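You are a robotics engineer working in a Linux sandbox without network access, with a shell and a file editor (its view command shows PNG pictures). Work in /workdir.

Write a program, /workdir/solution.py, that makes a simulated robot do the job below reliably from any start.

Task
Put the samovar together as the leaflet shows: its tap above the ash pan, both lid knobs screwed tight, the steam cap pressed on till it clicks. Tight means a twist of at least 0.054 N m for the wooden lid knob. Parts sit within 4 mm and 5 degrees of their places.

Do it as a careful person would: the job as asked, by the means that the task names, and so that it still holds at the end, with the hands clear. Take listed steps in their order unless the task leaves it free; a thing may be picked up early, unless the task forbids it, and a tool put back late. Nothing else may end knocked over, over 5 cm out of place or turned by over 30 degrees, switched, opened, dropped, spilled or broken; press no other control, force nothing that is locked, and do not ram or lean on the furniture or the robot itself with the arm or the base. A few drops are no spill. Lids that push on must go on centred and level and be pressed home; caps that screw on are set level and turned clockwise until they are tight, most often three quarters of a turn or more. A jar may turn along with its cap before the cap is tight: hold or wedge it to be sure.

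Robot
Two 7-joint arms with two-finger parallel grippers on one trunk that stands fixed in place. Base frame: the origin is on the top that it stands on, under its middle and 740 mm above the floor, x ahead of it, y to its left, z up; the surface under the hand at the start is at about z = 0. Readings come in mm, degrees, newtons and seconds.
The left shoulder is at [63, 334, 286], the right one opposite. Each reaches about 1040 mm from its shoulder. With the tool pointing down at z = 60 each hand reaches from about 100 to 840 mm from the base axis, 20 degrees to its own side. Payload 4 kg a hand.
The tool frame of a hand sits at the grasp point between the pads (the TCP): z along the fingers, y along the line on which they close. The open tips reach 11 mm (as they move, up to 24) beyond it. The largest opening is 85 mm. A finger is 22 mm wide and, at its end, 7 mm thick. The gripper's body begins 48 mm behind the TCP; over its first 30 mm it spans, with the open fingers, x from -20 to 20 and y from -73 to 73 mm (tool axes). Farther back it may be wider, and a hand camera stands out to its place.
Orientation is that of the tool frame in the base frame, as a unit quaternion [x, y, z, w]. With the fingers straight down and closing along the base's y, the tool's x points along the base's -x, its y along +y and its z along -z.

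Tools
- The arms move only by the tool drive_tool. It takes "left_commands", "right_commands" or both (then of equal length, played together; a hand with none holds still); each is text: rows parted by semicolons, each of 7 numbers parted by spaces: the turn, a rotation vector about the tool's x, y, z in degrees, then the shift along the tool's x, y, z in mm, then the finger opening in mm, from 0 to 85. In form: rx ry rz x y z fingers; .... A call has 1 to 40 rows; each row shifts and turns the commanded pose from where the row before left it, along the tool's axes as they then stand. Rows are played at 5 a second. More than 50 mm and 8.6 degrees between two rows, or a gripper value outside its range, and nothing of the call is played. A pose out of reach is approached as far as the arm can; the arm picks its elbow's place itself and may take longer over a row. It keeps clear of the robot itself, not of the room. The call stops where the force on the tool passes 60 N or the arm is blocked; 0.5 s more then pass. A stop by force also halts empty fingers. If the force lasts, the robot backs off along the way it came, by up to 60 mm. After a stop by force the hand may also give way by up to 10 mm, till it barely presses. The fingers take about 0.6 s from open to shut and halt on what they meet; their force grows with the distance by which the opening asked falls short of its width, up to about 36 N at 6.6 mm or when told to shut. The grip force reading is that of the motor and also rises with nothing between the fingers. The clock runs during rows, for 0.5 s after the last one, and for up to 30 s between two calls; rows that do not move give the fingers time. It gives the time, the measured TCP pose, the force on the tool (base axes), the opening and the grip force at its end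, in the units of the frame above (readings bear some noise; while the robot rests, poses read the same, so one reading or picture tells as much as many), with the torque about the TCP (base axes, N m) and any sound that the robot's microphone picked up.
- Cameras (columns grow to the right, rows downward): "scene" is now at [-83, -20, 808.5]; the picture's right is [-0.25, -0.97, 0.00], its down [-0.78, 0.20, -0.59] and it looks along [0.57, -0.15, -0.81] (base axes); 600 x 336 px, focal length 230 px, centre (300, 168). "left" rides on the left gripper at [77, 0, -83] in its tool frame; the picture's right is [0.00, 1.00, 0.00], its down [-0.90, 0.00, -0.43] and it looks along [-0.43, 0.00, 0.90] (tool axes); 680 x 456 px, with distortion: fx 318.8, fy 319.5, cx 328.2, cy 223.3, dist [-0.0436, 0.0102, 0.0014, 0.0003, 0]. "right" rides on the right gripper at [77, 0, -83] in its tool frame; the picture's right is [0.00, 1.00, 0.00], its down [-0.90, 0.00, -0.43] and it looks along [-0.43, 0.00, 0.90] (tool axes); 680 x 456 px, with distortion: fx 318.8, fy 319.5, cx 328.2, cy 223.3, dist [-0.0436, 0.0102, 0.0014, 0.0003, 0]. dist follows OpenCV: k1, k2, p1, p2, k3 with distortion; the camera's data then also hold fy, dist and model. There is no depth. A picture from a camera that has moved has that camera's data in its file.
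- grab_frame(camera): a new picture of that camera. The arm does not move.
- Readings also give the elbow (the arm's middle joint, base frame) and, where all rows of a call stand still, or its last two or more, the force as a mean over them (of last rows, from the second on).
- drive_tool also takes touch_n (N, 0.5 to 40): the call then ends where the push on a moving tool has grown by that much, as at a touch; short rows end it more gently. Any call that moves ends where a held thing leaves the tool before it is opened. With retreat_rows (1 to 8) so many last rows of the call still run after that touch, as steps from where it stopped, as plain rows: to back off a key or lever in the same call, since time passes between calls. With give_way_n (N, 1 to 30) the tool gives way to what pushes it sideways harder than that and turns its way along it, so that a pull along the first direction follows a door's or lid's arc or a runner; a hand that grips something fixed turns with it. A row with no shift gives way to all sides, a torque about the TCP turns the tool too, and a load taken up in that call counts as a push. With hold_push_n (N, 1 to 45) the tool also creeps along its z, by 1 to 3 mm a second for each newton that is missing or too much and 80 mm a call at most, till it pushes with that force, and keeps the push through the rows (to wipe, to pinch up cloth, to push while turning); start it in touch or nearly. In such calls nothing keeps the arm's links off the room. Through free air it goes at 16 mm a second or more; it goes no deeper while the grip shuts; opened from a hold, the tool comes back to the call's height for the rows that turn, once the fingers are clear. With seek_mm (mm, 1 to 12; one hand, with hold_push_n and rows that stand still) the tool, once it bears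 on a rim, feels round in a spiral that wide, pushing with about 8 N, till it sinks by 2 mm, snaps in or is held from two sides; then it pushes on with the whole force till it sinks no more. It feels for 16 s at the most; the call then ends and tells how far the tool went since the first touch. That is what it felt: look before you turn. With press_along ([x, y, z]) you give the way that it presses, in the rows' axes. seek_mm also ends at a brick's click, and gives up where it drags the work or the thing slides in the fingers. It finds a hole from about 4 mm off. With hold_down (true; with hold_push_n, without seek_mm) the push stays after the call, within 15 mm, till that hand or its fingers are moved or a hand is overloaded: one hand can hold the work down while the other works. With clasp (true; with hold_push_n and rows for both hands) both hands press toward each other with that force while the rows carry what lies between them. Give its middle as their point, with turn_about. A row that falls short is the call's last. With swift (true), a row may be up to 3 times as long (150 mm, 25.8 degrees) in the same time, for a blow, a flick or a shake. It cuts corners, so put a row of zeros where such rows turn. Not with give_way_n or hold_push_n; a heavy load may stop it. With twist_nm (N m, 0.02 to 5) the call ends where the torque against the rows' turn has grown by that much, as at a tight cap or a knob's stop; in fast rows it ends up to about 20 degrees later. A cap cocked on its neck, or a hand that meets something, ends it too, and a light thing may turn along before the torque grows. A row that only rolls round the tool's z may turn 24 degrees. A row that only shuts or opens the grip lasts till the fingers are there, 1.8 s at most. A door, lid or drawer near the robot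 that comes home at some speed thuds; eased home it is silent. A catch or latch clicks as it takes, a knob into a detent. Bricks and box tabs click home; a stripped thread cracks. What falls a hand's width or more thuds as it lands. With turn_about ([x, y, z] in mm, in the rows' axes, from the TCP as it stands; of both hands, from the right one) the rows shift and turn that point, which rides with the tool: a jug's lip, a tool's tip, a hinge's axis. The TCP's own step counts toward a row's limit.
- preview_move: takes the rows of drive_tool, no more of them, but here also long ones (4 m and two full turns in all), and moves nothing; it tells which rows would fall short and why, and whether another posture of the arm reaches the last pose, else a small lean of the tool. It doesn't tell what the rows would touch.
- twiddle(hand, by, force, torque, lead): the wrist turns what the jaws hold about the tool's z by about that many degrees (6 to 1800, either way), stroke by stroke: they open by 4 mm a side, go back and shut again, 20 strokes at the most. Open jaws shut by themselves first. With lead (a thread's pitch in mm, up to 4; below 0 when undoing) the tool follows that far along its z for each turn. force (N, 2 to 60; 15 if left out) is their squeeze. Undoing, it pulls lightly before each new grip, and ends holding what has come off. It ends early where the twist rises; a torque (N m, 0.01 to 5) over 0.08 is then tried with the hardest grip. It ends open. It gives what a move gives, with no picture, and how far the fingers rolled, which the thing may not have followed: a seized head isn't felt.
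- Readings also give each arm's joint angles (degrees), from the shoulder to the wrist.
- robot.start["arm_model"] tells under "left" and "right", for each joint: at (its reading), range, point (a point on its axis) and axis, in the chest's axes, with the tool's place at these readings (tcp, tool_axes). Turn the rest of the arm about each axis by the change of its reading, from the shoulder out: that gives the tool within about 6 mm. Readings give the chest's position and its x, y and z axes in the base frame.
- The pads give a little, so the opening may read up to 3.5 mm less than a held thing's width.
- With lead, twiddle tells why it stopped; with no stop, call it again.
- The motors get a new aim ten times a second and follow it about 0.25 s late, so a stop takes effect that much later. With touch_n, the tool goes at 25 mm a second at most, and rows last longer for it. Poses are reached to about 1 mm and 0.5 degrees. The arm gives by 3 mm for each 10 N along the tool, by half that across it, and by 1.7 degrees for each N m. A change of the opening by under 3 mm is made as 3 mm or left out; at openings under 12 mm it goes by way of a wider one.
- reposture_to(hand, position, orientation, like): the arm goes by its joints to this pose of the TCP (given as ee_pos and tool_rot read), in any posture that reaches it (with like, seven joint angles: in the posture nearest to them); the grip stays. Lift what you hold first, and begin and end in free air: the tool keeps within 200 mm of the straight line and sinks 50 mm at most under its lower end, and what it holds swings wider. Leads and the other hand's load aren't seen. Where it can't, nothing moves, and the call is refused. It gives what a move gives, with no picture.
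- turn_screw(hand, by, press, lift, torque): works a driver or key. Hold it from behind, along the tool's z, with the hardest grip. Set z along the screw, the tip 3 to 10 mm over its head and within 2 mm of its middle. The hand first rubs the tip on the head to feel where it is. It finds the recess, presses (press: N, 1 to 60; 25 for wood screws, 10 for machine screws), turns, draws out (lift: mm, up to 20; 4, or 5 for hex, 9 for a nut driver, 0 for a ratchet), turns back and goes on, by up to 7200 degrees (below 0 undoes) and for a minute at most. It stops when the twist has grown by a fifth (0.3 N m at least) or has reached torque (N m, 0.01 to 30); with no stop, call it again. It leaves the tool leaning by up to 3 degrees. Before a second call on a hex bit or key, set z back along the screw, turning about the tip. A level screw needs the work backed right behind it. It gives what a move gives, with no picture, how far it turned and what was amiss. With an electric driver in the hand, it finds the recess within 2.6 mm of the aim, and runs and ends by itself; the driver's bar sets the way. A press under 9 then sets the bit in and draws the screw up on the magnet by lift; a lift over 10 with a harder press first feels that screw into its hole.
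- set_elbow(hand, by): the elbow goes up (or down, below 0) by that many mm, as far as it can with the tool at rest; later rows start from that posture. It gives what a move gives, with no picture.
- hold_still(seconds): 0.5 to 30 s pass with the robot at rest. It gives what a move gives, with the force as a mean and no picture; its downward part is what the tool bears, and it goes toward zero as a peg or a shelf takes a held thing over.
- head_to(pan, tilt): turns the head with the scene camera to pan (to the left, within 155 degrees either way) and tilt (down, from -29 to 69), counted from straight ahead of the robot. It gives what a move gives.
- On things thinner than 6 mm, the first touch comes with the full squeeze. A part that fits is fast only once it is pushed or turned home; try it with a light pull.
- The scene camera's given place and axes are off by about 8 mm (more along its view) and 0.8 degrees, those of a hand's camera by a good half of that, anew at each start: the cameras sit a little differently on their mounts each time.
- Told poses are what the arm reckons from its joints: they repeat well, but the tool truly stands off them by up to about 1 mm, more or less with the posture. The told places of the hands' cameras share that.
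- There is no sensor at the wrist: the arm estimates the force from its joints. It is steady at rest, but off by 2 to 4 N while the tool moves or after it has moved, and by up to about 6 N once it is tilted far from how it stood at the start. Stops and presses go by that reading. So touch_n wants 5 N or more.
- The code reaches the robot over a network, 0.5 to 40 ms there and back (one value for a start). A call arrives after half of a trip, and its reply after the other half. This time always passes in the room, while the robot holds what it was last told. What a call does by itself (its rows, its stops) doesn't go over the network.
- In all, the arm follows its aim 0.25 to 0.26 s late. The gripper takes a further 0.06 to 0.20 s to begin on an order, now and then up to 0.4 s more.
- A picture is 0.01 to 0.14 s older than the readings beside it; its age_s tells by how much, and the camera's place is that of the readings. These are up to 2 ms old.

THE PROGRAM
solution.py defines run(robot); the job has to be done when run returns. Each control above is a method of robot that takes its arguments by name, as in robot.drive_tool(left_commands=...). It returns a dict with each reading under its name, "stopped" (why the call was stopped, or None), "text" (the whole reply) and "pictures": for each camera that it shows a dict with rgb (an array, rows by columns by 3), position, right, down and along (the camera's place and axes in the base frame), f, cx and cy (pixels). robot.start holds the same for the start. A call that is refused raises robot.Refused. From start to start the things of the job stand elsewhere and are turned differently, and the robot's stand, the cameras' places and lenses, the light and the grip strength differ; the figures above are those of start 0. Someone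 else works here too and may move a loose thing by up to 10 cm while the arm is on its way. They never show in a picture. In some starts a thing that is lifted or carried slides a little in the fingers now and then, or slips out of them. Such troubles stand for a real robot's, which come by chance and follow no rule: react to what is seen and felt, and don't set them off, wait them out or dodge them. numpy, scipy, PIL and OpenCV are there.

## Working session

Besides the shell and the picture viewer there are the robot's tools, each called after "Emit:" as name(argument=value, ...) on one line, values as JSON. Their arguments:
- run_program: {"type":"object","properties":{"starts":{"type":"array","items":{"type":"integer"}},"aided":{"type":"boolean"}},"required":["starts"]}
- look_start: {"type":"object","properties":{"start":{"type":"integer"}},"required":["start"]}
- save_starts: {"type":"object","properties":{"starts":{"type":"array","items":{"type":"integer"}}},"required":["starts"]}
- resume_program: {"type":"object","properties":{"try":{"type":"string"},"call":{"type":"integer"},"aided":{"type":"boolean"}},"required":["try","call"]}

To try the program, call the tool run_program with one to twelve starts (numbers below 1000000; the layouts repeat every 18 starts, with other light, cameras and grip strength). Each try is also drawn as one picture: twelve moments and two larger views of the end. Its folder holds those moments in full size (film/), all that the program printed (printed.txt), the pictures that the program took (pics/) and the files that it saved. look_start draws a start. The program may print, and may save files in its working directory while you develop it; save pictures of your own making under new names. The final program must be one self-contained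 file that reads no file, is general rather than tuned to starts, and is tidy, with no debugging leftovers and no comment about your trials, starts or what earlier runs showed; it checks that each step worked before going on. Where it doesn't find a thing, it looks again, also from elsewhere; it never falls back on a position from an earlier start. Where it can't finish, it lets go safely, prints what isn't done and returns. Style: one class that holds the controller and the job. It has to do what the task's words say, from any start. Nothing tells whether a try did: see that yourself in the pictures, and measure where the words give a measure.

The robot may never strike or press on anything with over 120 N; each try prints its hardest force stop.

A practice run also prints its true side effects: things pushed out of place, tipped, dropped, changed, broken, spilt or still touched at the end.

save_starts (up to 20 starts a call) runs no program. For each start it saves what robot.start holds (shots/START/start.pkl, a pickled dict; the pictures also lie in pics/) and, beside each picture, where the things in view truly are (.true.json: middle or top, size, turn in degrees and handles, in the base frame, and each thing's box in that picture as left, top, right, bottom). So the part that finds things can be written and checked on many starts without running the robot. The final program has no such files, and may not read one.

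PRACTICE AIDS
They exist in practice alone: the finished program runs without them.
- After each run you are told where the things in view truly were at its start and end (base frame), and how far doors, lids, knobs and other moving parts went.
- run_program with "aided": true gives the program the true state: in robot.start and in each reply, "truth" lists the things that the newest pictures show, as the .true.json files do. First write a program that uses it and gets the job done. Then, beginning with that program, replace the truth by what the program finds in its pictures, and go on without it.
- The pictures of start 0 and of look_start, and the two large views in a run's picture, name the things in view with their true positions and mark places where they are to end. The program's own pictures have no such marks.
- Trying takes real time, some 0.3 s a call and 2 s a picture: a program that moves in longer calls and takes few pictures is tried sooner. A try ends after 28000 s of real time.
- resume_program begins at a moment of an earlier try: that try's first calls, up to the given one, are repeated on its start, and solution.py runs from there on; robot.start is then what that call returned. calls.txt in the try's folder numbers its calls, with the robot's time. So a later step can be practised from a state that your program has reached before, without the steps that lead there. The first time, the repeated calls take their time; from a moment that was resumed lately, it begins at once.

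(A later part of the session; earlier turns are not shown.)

View /workdir/pics/a.png

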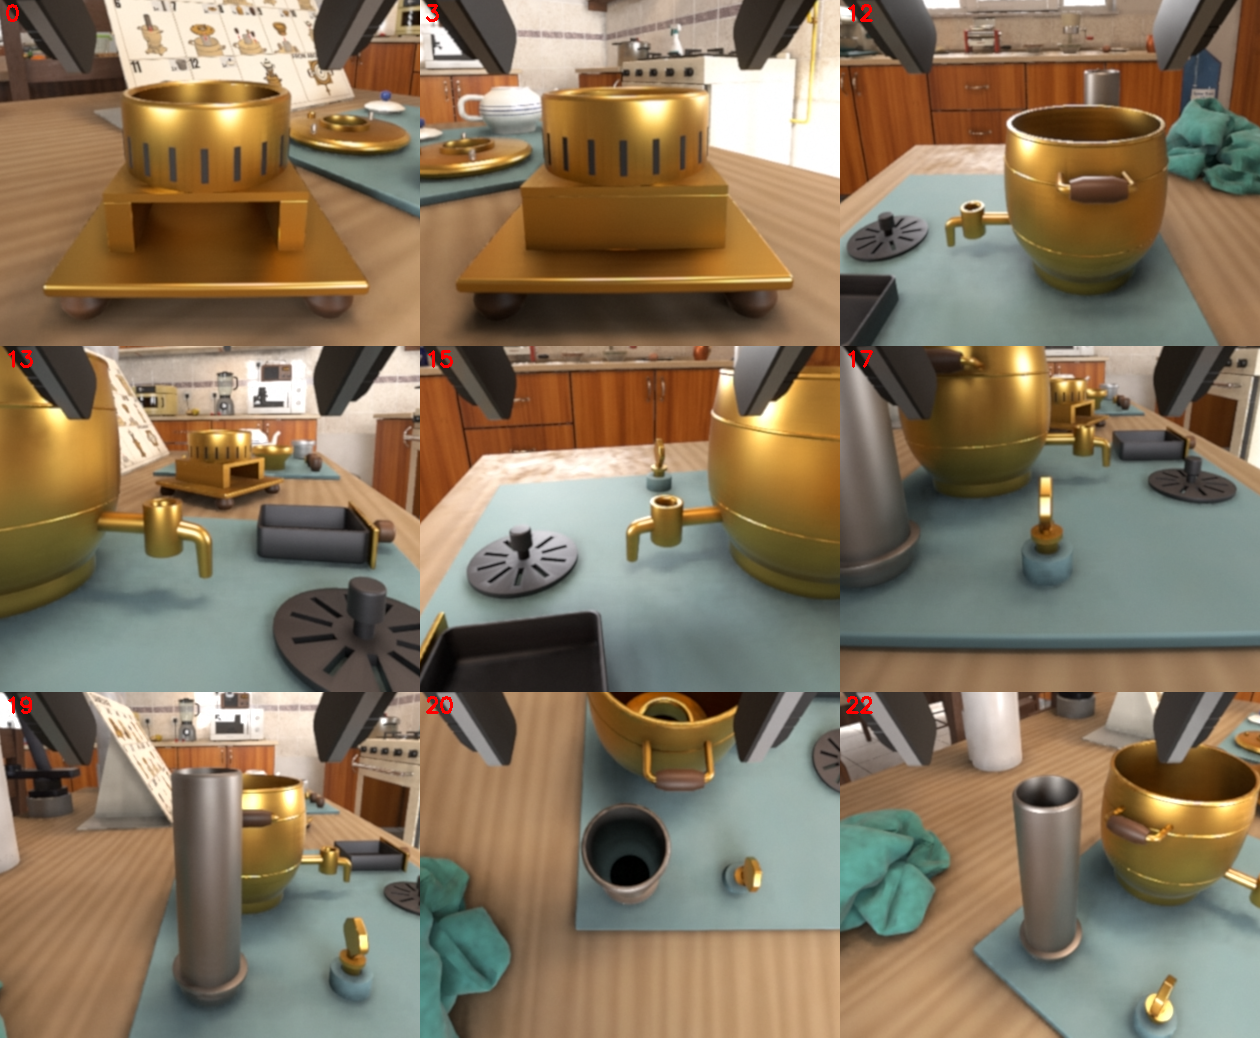

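View /workdir/pics/b.png

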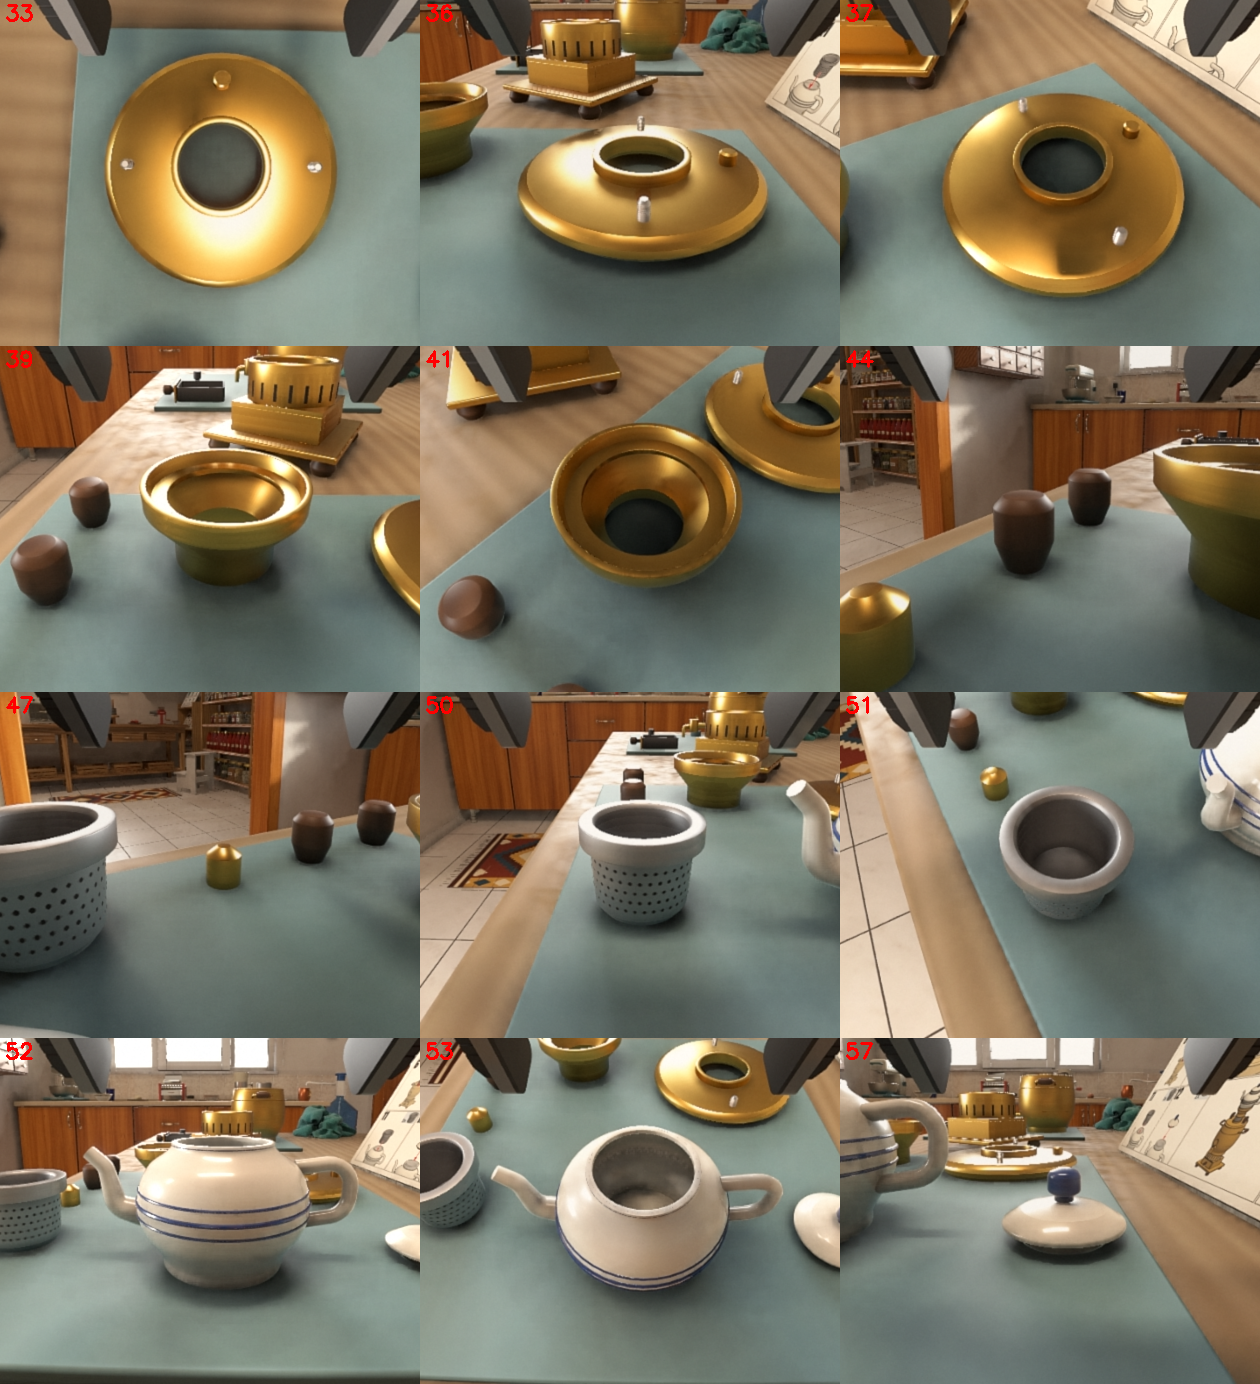

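```bash
cd /workdir; cat > ba.py <<'EOF'
import numpy as np,pickle,glob,cv2,sys
from scipy.spatial.transform import Rotation as Rot
np.set_printoptions(precision=2,suppress=True,linewidth=160)
run=sys.argv[1]
V=[pickle.load(open(f,'rb')) for f in sorted(glob.glob(f'runs/{run}/v*.pkl'))]
sift=cv2.SIFT_create(contrastThreshold=0.015)
for v in V:
    v['R']=np.array([v['right'],v['down'],v['along']]).T; u,_,vt=np.linalg.svd(v['R']); v['R']=u@vt; v['c']=np.array(v['position'])
    g=cv2.cvtColor(v['rgb'],cv2.COLOR_RGB2GRAY); m=np.full(g.shape,255,np.uint8); m[275:,:235]=0; m[275:,420:]=0; m[420:]=0
    k,d=sift.detectAndCompute(g,m)
    K=np.array([[v['f'],0,v['cx']],[0,v['fy'],v['cy']],[0,0,1]])
    x=cv2.undistortPoints(np.array([p.pt for p in k])[:,None]-0.25,K,np.array(v['dist']))[:,0]
    v['x']=np.c_[x,np.ones(len(x))]; v['d']=np.sqrt(d/d.sum(1,keepdims=True))
    Rt=Rot.from_quat(v['q']); 
for h in('left','right'):
    a=np.array([Rot.from_quat(v['q']).inv().apply(v['c']-v['p']) for v in V if v['hand']==h]); print(h,a.mean(0),a.std(0))
    a=np.array([(Rot.from_quat(v['q']).inv()*Rot.from_matrix(v['R'])).as_rotvec(degrees=True) for v in V if v['hand']==h]); print(h,a.mean(0),a.std(0))
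def err(Ri,ci,Rj,cj,xi,xj):
    a=np.einsum('...ij,...j->...i',Ri,xi); b=np.einsum('...ij,...j->...i',Rj,xj); t=cj-ci; t=t/np.linalg.norm(t,axis=-1,keepdims=True)
    n1=np.cross(t,b); n2=np.cross(t,a)
    l1=np.einsum('...ji,...j->...i',Ri,n1); l2=np.einsum('...ji,...j->...i',Rj,n2)
    return 319*(a*n1).sum(-1)/np.sqrt((l1[:,:2]**2).sum(1)+(l2[:,:2]**2).sum(1))
I=[];J=[];XI=[];XJ=[]
for i in range(len(V)):
    for j in range(i):
        a,b=V[i],V[j]
        if np.linalg.norm(a['c']-b['c'])<20: continue
        D=a['d']@b['d'].T; o=np.argsort(-D,1)[:,:2]; r=np.arange(len(D))
        d1=np.sqrt(np.maximum(2-2*D[r,o[:,0]],0)); d2=np.sqrt(2-2*D[r,o[:,1]])
        ok=(d1<0.7*d2)&(D.argmax(0)[o[:,0]]==r)
        if ok.sum()<8: continue
        xi,xj=a['x'][ok],b['x'][o[ok,0]]
        e=err(a['R'],a['c'],b['R'],b['c'],xi,xj); g=abs(e)<12
        if g.sum()<8: continue
        I+=[i]*g.sum();J+=[j]*g.sum();XI.append(xi[g]);XJ.append(xj[g])
I=np.array(I);J=np.array(J);XI=np.vstack(XI);XJ=np.vstack(XJ); print(len(I))
H=np.array([v['hand']=='right' for v in V]).astype(int); R0=np.array([v['R'] for v in V]); C0=np.array([v['c'] for v in V]); n=len(V)
def poses(x):
    m=x[:12].reshape(2,6)[H]+x[12:].reshape(n,6)
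    return R0@Rot.from_rotvec(m[:,3:],degrees=True).as_matrix(), C0+np.einsum('nij,nj->ni',R0,m[:,:3])
def res(x):
    R,c=poses(x); return err(R[I],c[I],R[J],c[J],XI,XJ)
x=np.zeros(12+6*n)
for sig in ([1e-3]*6,[.6]*3+[.1]*3):
  P=1/np.r_[([5]*3+[.5]*3)*2,sig*n]**2
  for s in (4,2,1,.6,.5,.5):
    r=res(x); Jm=np.array([(res(x+1e-3*e)-r)/1e-3 for e in np.eye(len(x))]).T
    w=1/(1+(r/s)**2)**2/0.5**2/3
    x=x-np.linalg.solve(Jm.T@(Jm*w[:,None])+np.diag(P),Jm.T@(w*r)+P*x)
  print(np.median(abs(res(x))),x[:12].reshape(2,6), x[12:].reshape(n,6).std(0))
R,c=poses(x)
pickle.dump((R,c,x),open(f'runs/{run}/ba.pkl','wb'))
print(np.bincount(np.r_[I,J],minlength=n))
EOF
time python3 ba.py 007_start0
```

```text
left [ 76.99  -0.3  -82.94] [0.52 0.37 0.3 ]
left [-19.98 -19.99  88.37] [0.04 0.05 0.04]
right [ 76.24  -0.16 -84.06] [0.34 0.33 0.25]
right [-19.97 -19.97  88.37] [0.05 0.04 0.04]
3543
0.30349987156632163 [[ 5.08 -1.52  4.6   0.13  0.42 -0.31]
 [-2.86 -0.07 -2.73 -0.41  0.18  0.86]] [0. 0. 0. 0. 0. 0.]
0.19932694262274897 [[ 5.05 -1.17  4.31  0.13  0.42 -0.31]
 [-2.87  0.26 -2.92 -0.42  0.2   0.77]] [0.09 0.1  0.08 0.02 0.02 0.01]
[ 19  83  36   0   0 143   8 461  43 157  41  26  97  69  62 104 215  67   0  81  16 500  77 191 157 155 167 169 157 155 351 383 205   8  52 287 145 161   8
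 184   0  10   0 198  79   0   0  62 171   0 185  95 285 110  10 259  29  96 257]
real	0m13.379s
user	0m21.881s
sys	0m0.523s
```

```bash
cd /workdir; cat > dat.py <<'EOF'
import numpy as np,pickle,glob,cv2
from scipy.spatial.transform import Rotation as Rot
np.set_printoptions(precision=2,suppress=True,linewidth=160)
def load(run):
    V=[pickle.load(open(f,'rb')) for f in sorted(glob.glob(f'runs/{run}/v*.pkl'))]
    try: R,c,x=pickle.load(open(f'runs/{run}/ba.pkl','rb'))
    except FileNotFoundError: R=None
    for i,v in enumerate(V):
        if R is None: v['R']=np.array([v['right'],v['down'],v['along']]).T; v['c']=np.array(v['position'])
        else: v['R']=R[i]; v['c']=c[i]
    return V
def proj(v,X):
    Y=(X-v['c'])@v['R']; x=Y[...,0]/Y[...,2]; y=Y[...,1]/Y[...,2]; k=v.get('dist',np.zeros(5)); r=x*x+y*y
    d=1+k[0]*r+k[1]*r*r
    return np.stack([v['f']*(x*d+2*k[2]*x*y+k[3]*(r+2*x*x))+v['cx'], v.get('fy',v['f'])*(y*d+2*k[3]*x*y+k[2]*(r+2*y*y))+v['cy']],-1)
def plane(v,o,e1,e2,a,b,k=5):
    u,w=np.meshgrid(np.arange(a[0],a[1],1/k),np.arange(b[1],b[0],-1/k))
    q=proj(v,np.array(o)+u[...,None]*np.array(e1)+w[...,None]*np.array(e2)).astype(np.float32)
    im=cv2.remap(v['rgb'][...,::-1].copy(),q[...,0],q[...,1],cv2.INTER_CUBIC); g=im.copy()
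    for t in range(-300,300,10):
        if a[0]<=t<a[1]: x=int(round((t-a[0])*k)); cv2.line(g,(x,0),(x,9999),(255,0,0),1)
        if b[0]<t<=b[1]: y=int(round((b[1]-t)*k)); cv2.line(g,(0,y),(9999,y),(255,0,0),1)
    im=cv2.addWeighted(im,.7,g,.3,0)
    for t in range(-300,300,10):
        if a[0]<=t<a[1]: cv2.putText(im,str(t),(int((t-a[0])*k)-8,12),0,.35,(0,0,255),1)
        if b[0]<t<=b[1]: cv2.putText(im,str(t),(0,int((b[1]-t)*k)+4),0,.35,(0,0,255),1)
    return im
def side(v,o,a,b,k=5):
    d=np.array(o)-v['c']; d[2]=0; d/=np.linalg.norm(d)
    return plane(v,o,[d[1],-d[0],0],[0,0,1],a,b,k)
def tile(ims,W=1400):
    rows=[];cur=[]
    for im in ims:
        if cur and sum(i.shape[1] for i in cur)+im.shape[1]>W: rows.append(cur);cur=[]
        cur.append(im)
    rows.append(cur);out=[]
    for r in rows:
        h=max(i.shape[0] for i in r); x=np.hstack([np.pad(i,((0,h-i.shape[0]),(0,0),(0,0))) for i in r]); out.append(x)
    w=max(x.shape[1] for x in out)
    return np.vstack([np.pad(x,((0,0),(0,w-x.shape[1]),(0,0))) for x in out])
EOF
python3 -c "
from dat import *
V=load('007_start0')
ims=[side(V[12],(449-29.5+29.5-0,-428,8),(-130,90),(-10,140),4),side(V[19],(388,-564,8),(-35,35),(-8,160),4),side(V[18],(485,-569,8),(-22,22),(-5,60),5),
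side(V[52],(521,193,8),(-85,80),(-10,75),4),side(V[57],(400,194,8),(-35,35),(-8,38),5),side(V[44],(650,42,8),(-18,18),(-6,32),7),
side(V[47],(651,97,8),(-15,15),(-6,25),7),side(V[50],(646,172,8),(-35,35),(-12,55),5),side(V[39],(575,13,8),(-45,45),(-14,55),5),side(V[13],(609,-456,8),(-15,15),(-5,35),7)]
cv2.imwrite('pics/a.png',tile(ims))
"
```

```text
(no output)
```

View /workdir/pics/a.png

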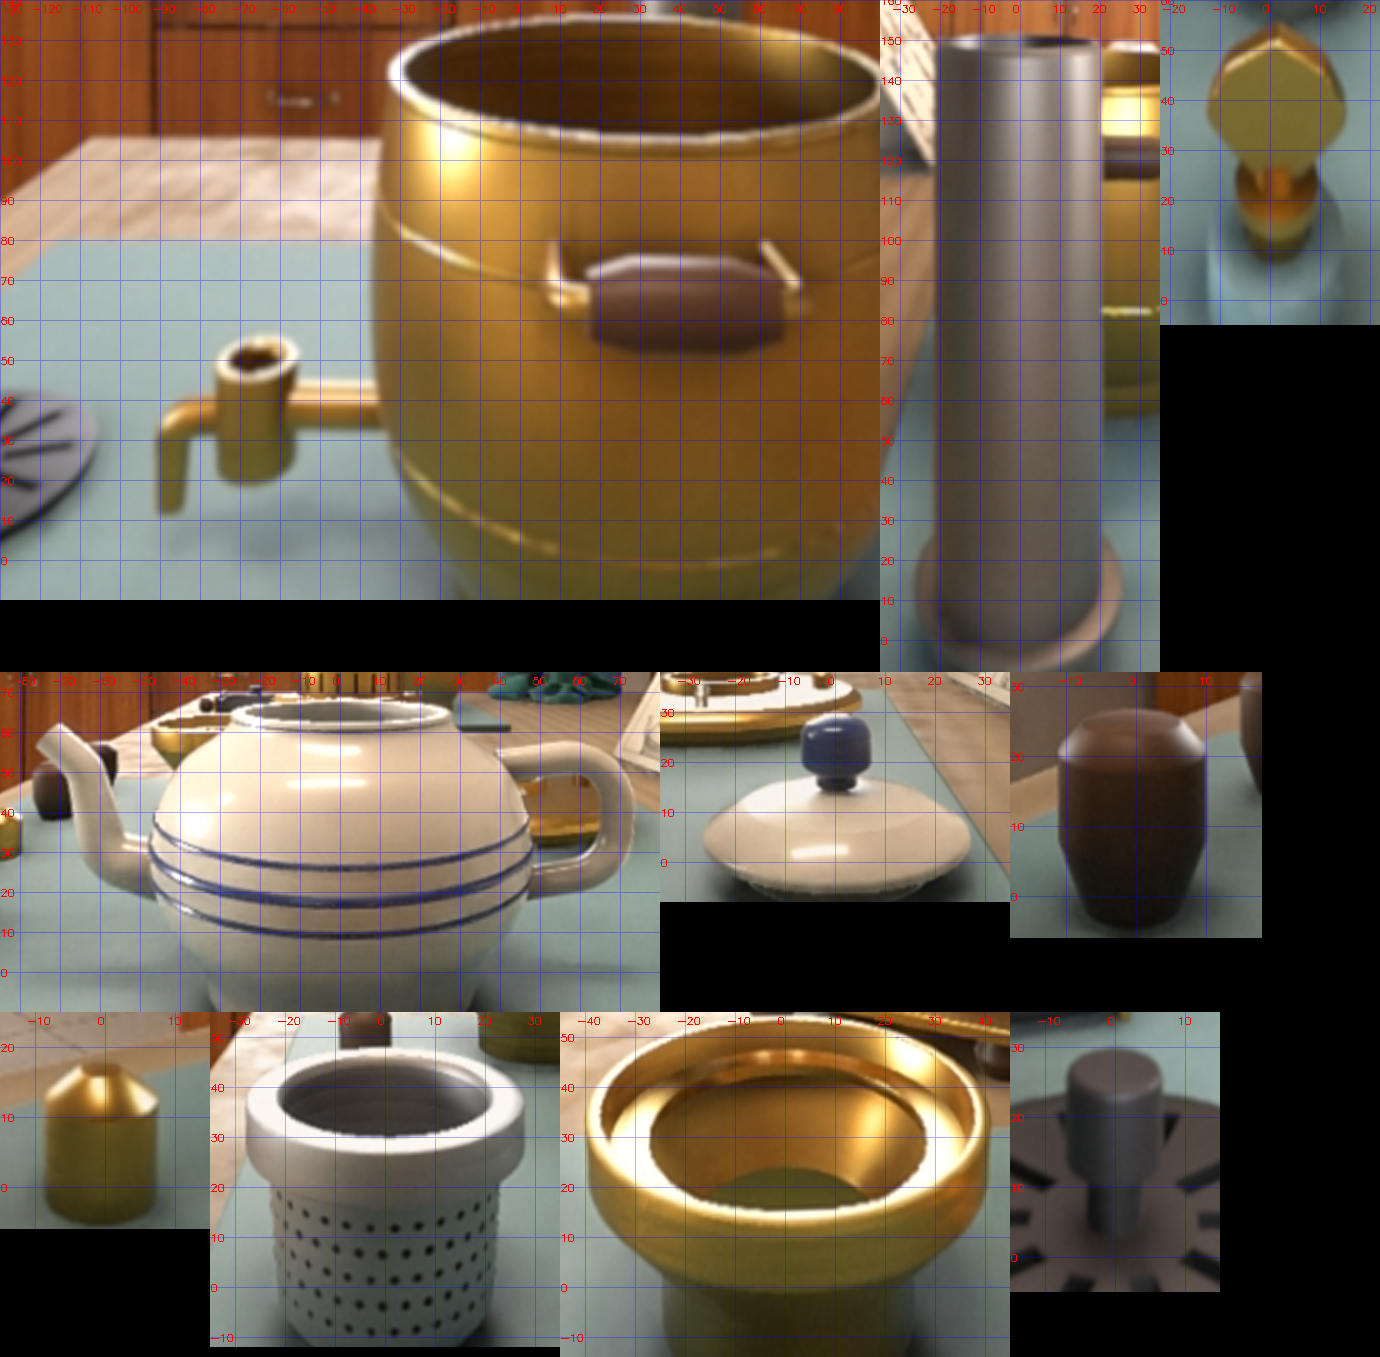

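```bash
cd /workdir; python3 -c "
from dat import *
V=load('007_start0')
def fr(o,yaw):
    R=Rot.from_euler('z',yaw,degrees=True).as_matrix(); return lambda p:np.array(o)+R@np.array(p,float), R
f,R=fr((506,-165,0),58)
ims=[plane(V[0],f((0,-43,0)),R[:,0],R[:,2],(-75,75),(-5,90),4),plane(V[3],f((-43,0,0)),-R[:,1],R[:,2],(-75,75),(-5,90),4)]
f,R=fr((419.5,-428,8),89)
ims+=[plane(V[7],f((0,0,100)),R[:,0],R[:,1],(-102,102),(-75,70),4),plane(V[13],f((0,0,0)),-R[:,1],R[:,2],(30,130),(-15,75),5)]
f,R=fr((610,-351,8),89)
ims+=[plane(V[4],f((0,-30,0)),R[:,0],R[:,2],(-40,40),(-22,35),4),plane(V[5],f((30,0,0)),R[:,1],R[:,2],(-52,52),(-15,50),4)]
f,R=fr((445,39,8),90)
ims+=[plane(V[36],f((0,0,0)),R[:,1],R[:,2],(-70,70),(-35,40),4),plane(V[33],f((0,0,20)),R[:,0],R[:,1],(-65,65),(-30,65),4)]
cv2.imwrite('pics/a.png',tile(ims))
"
```

```text
(no output)
```

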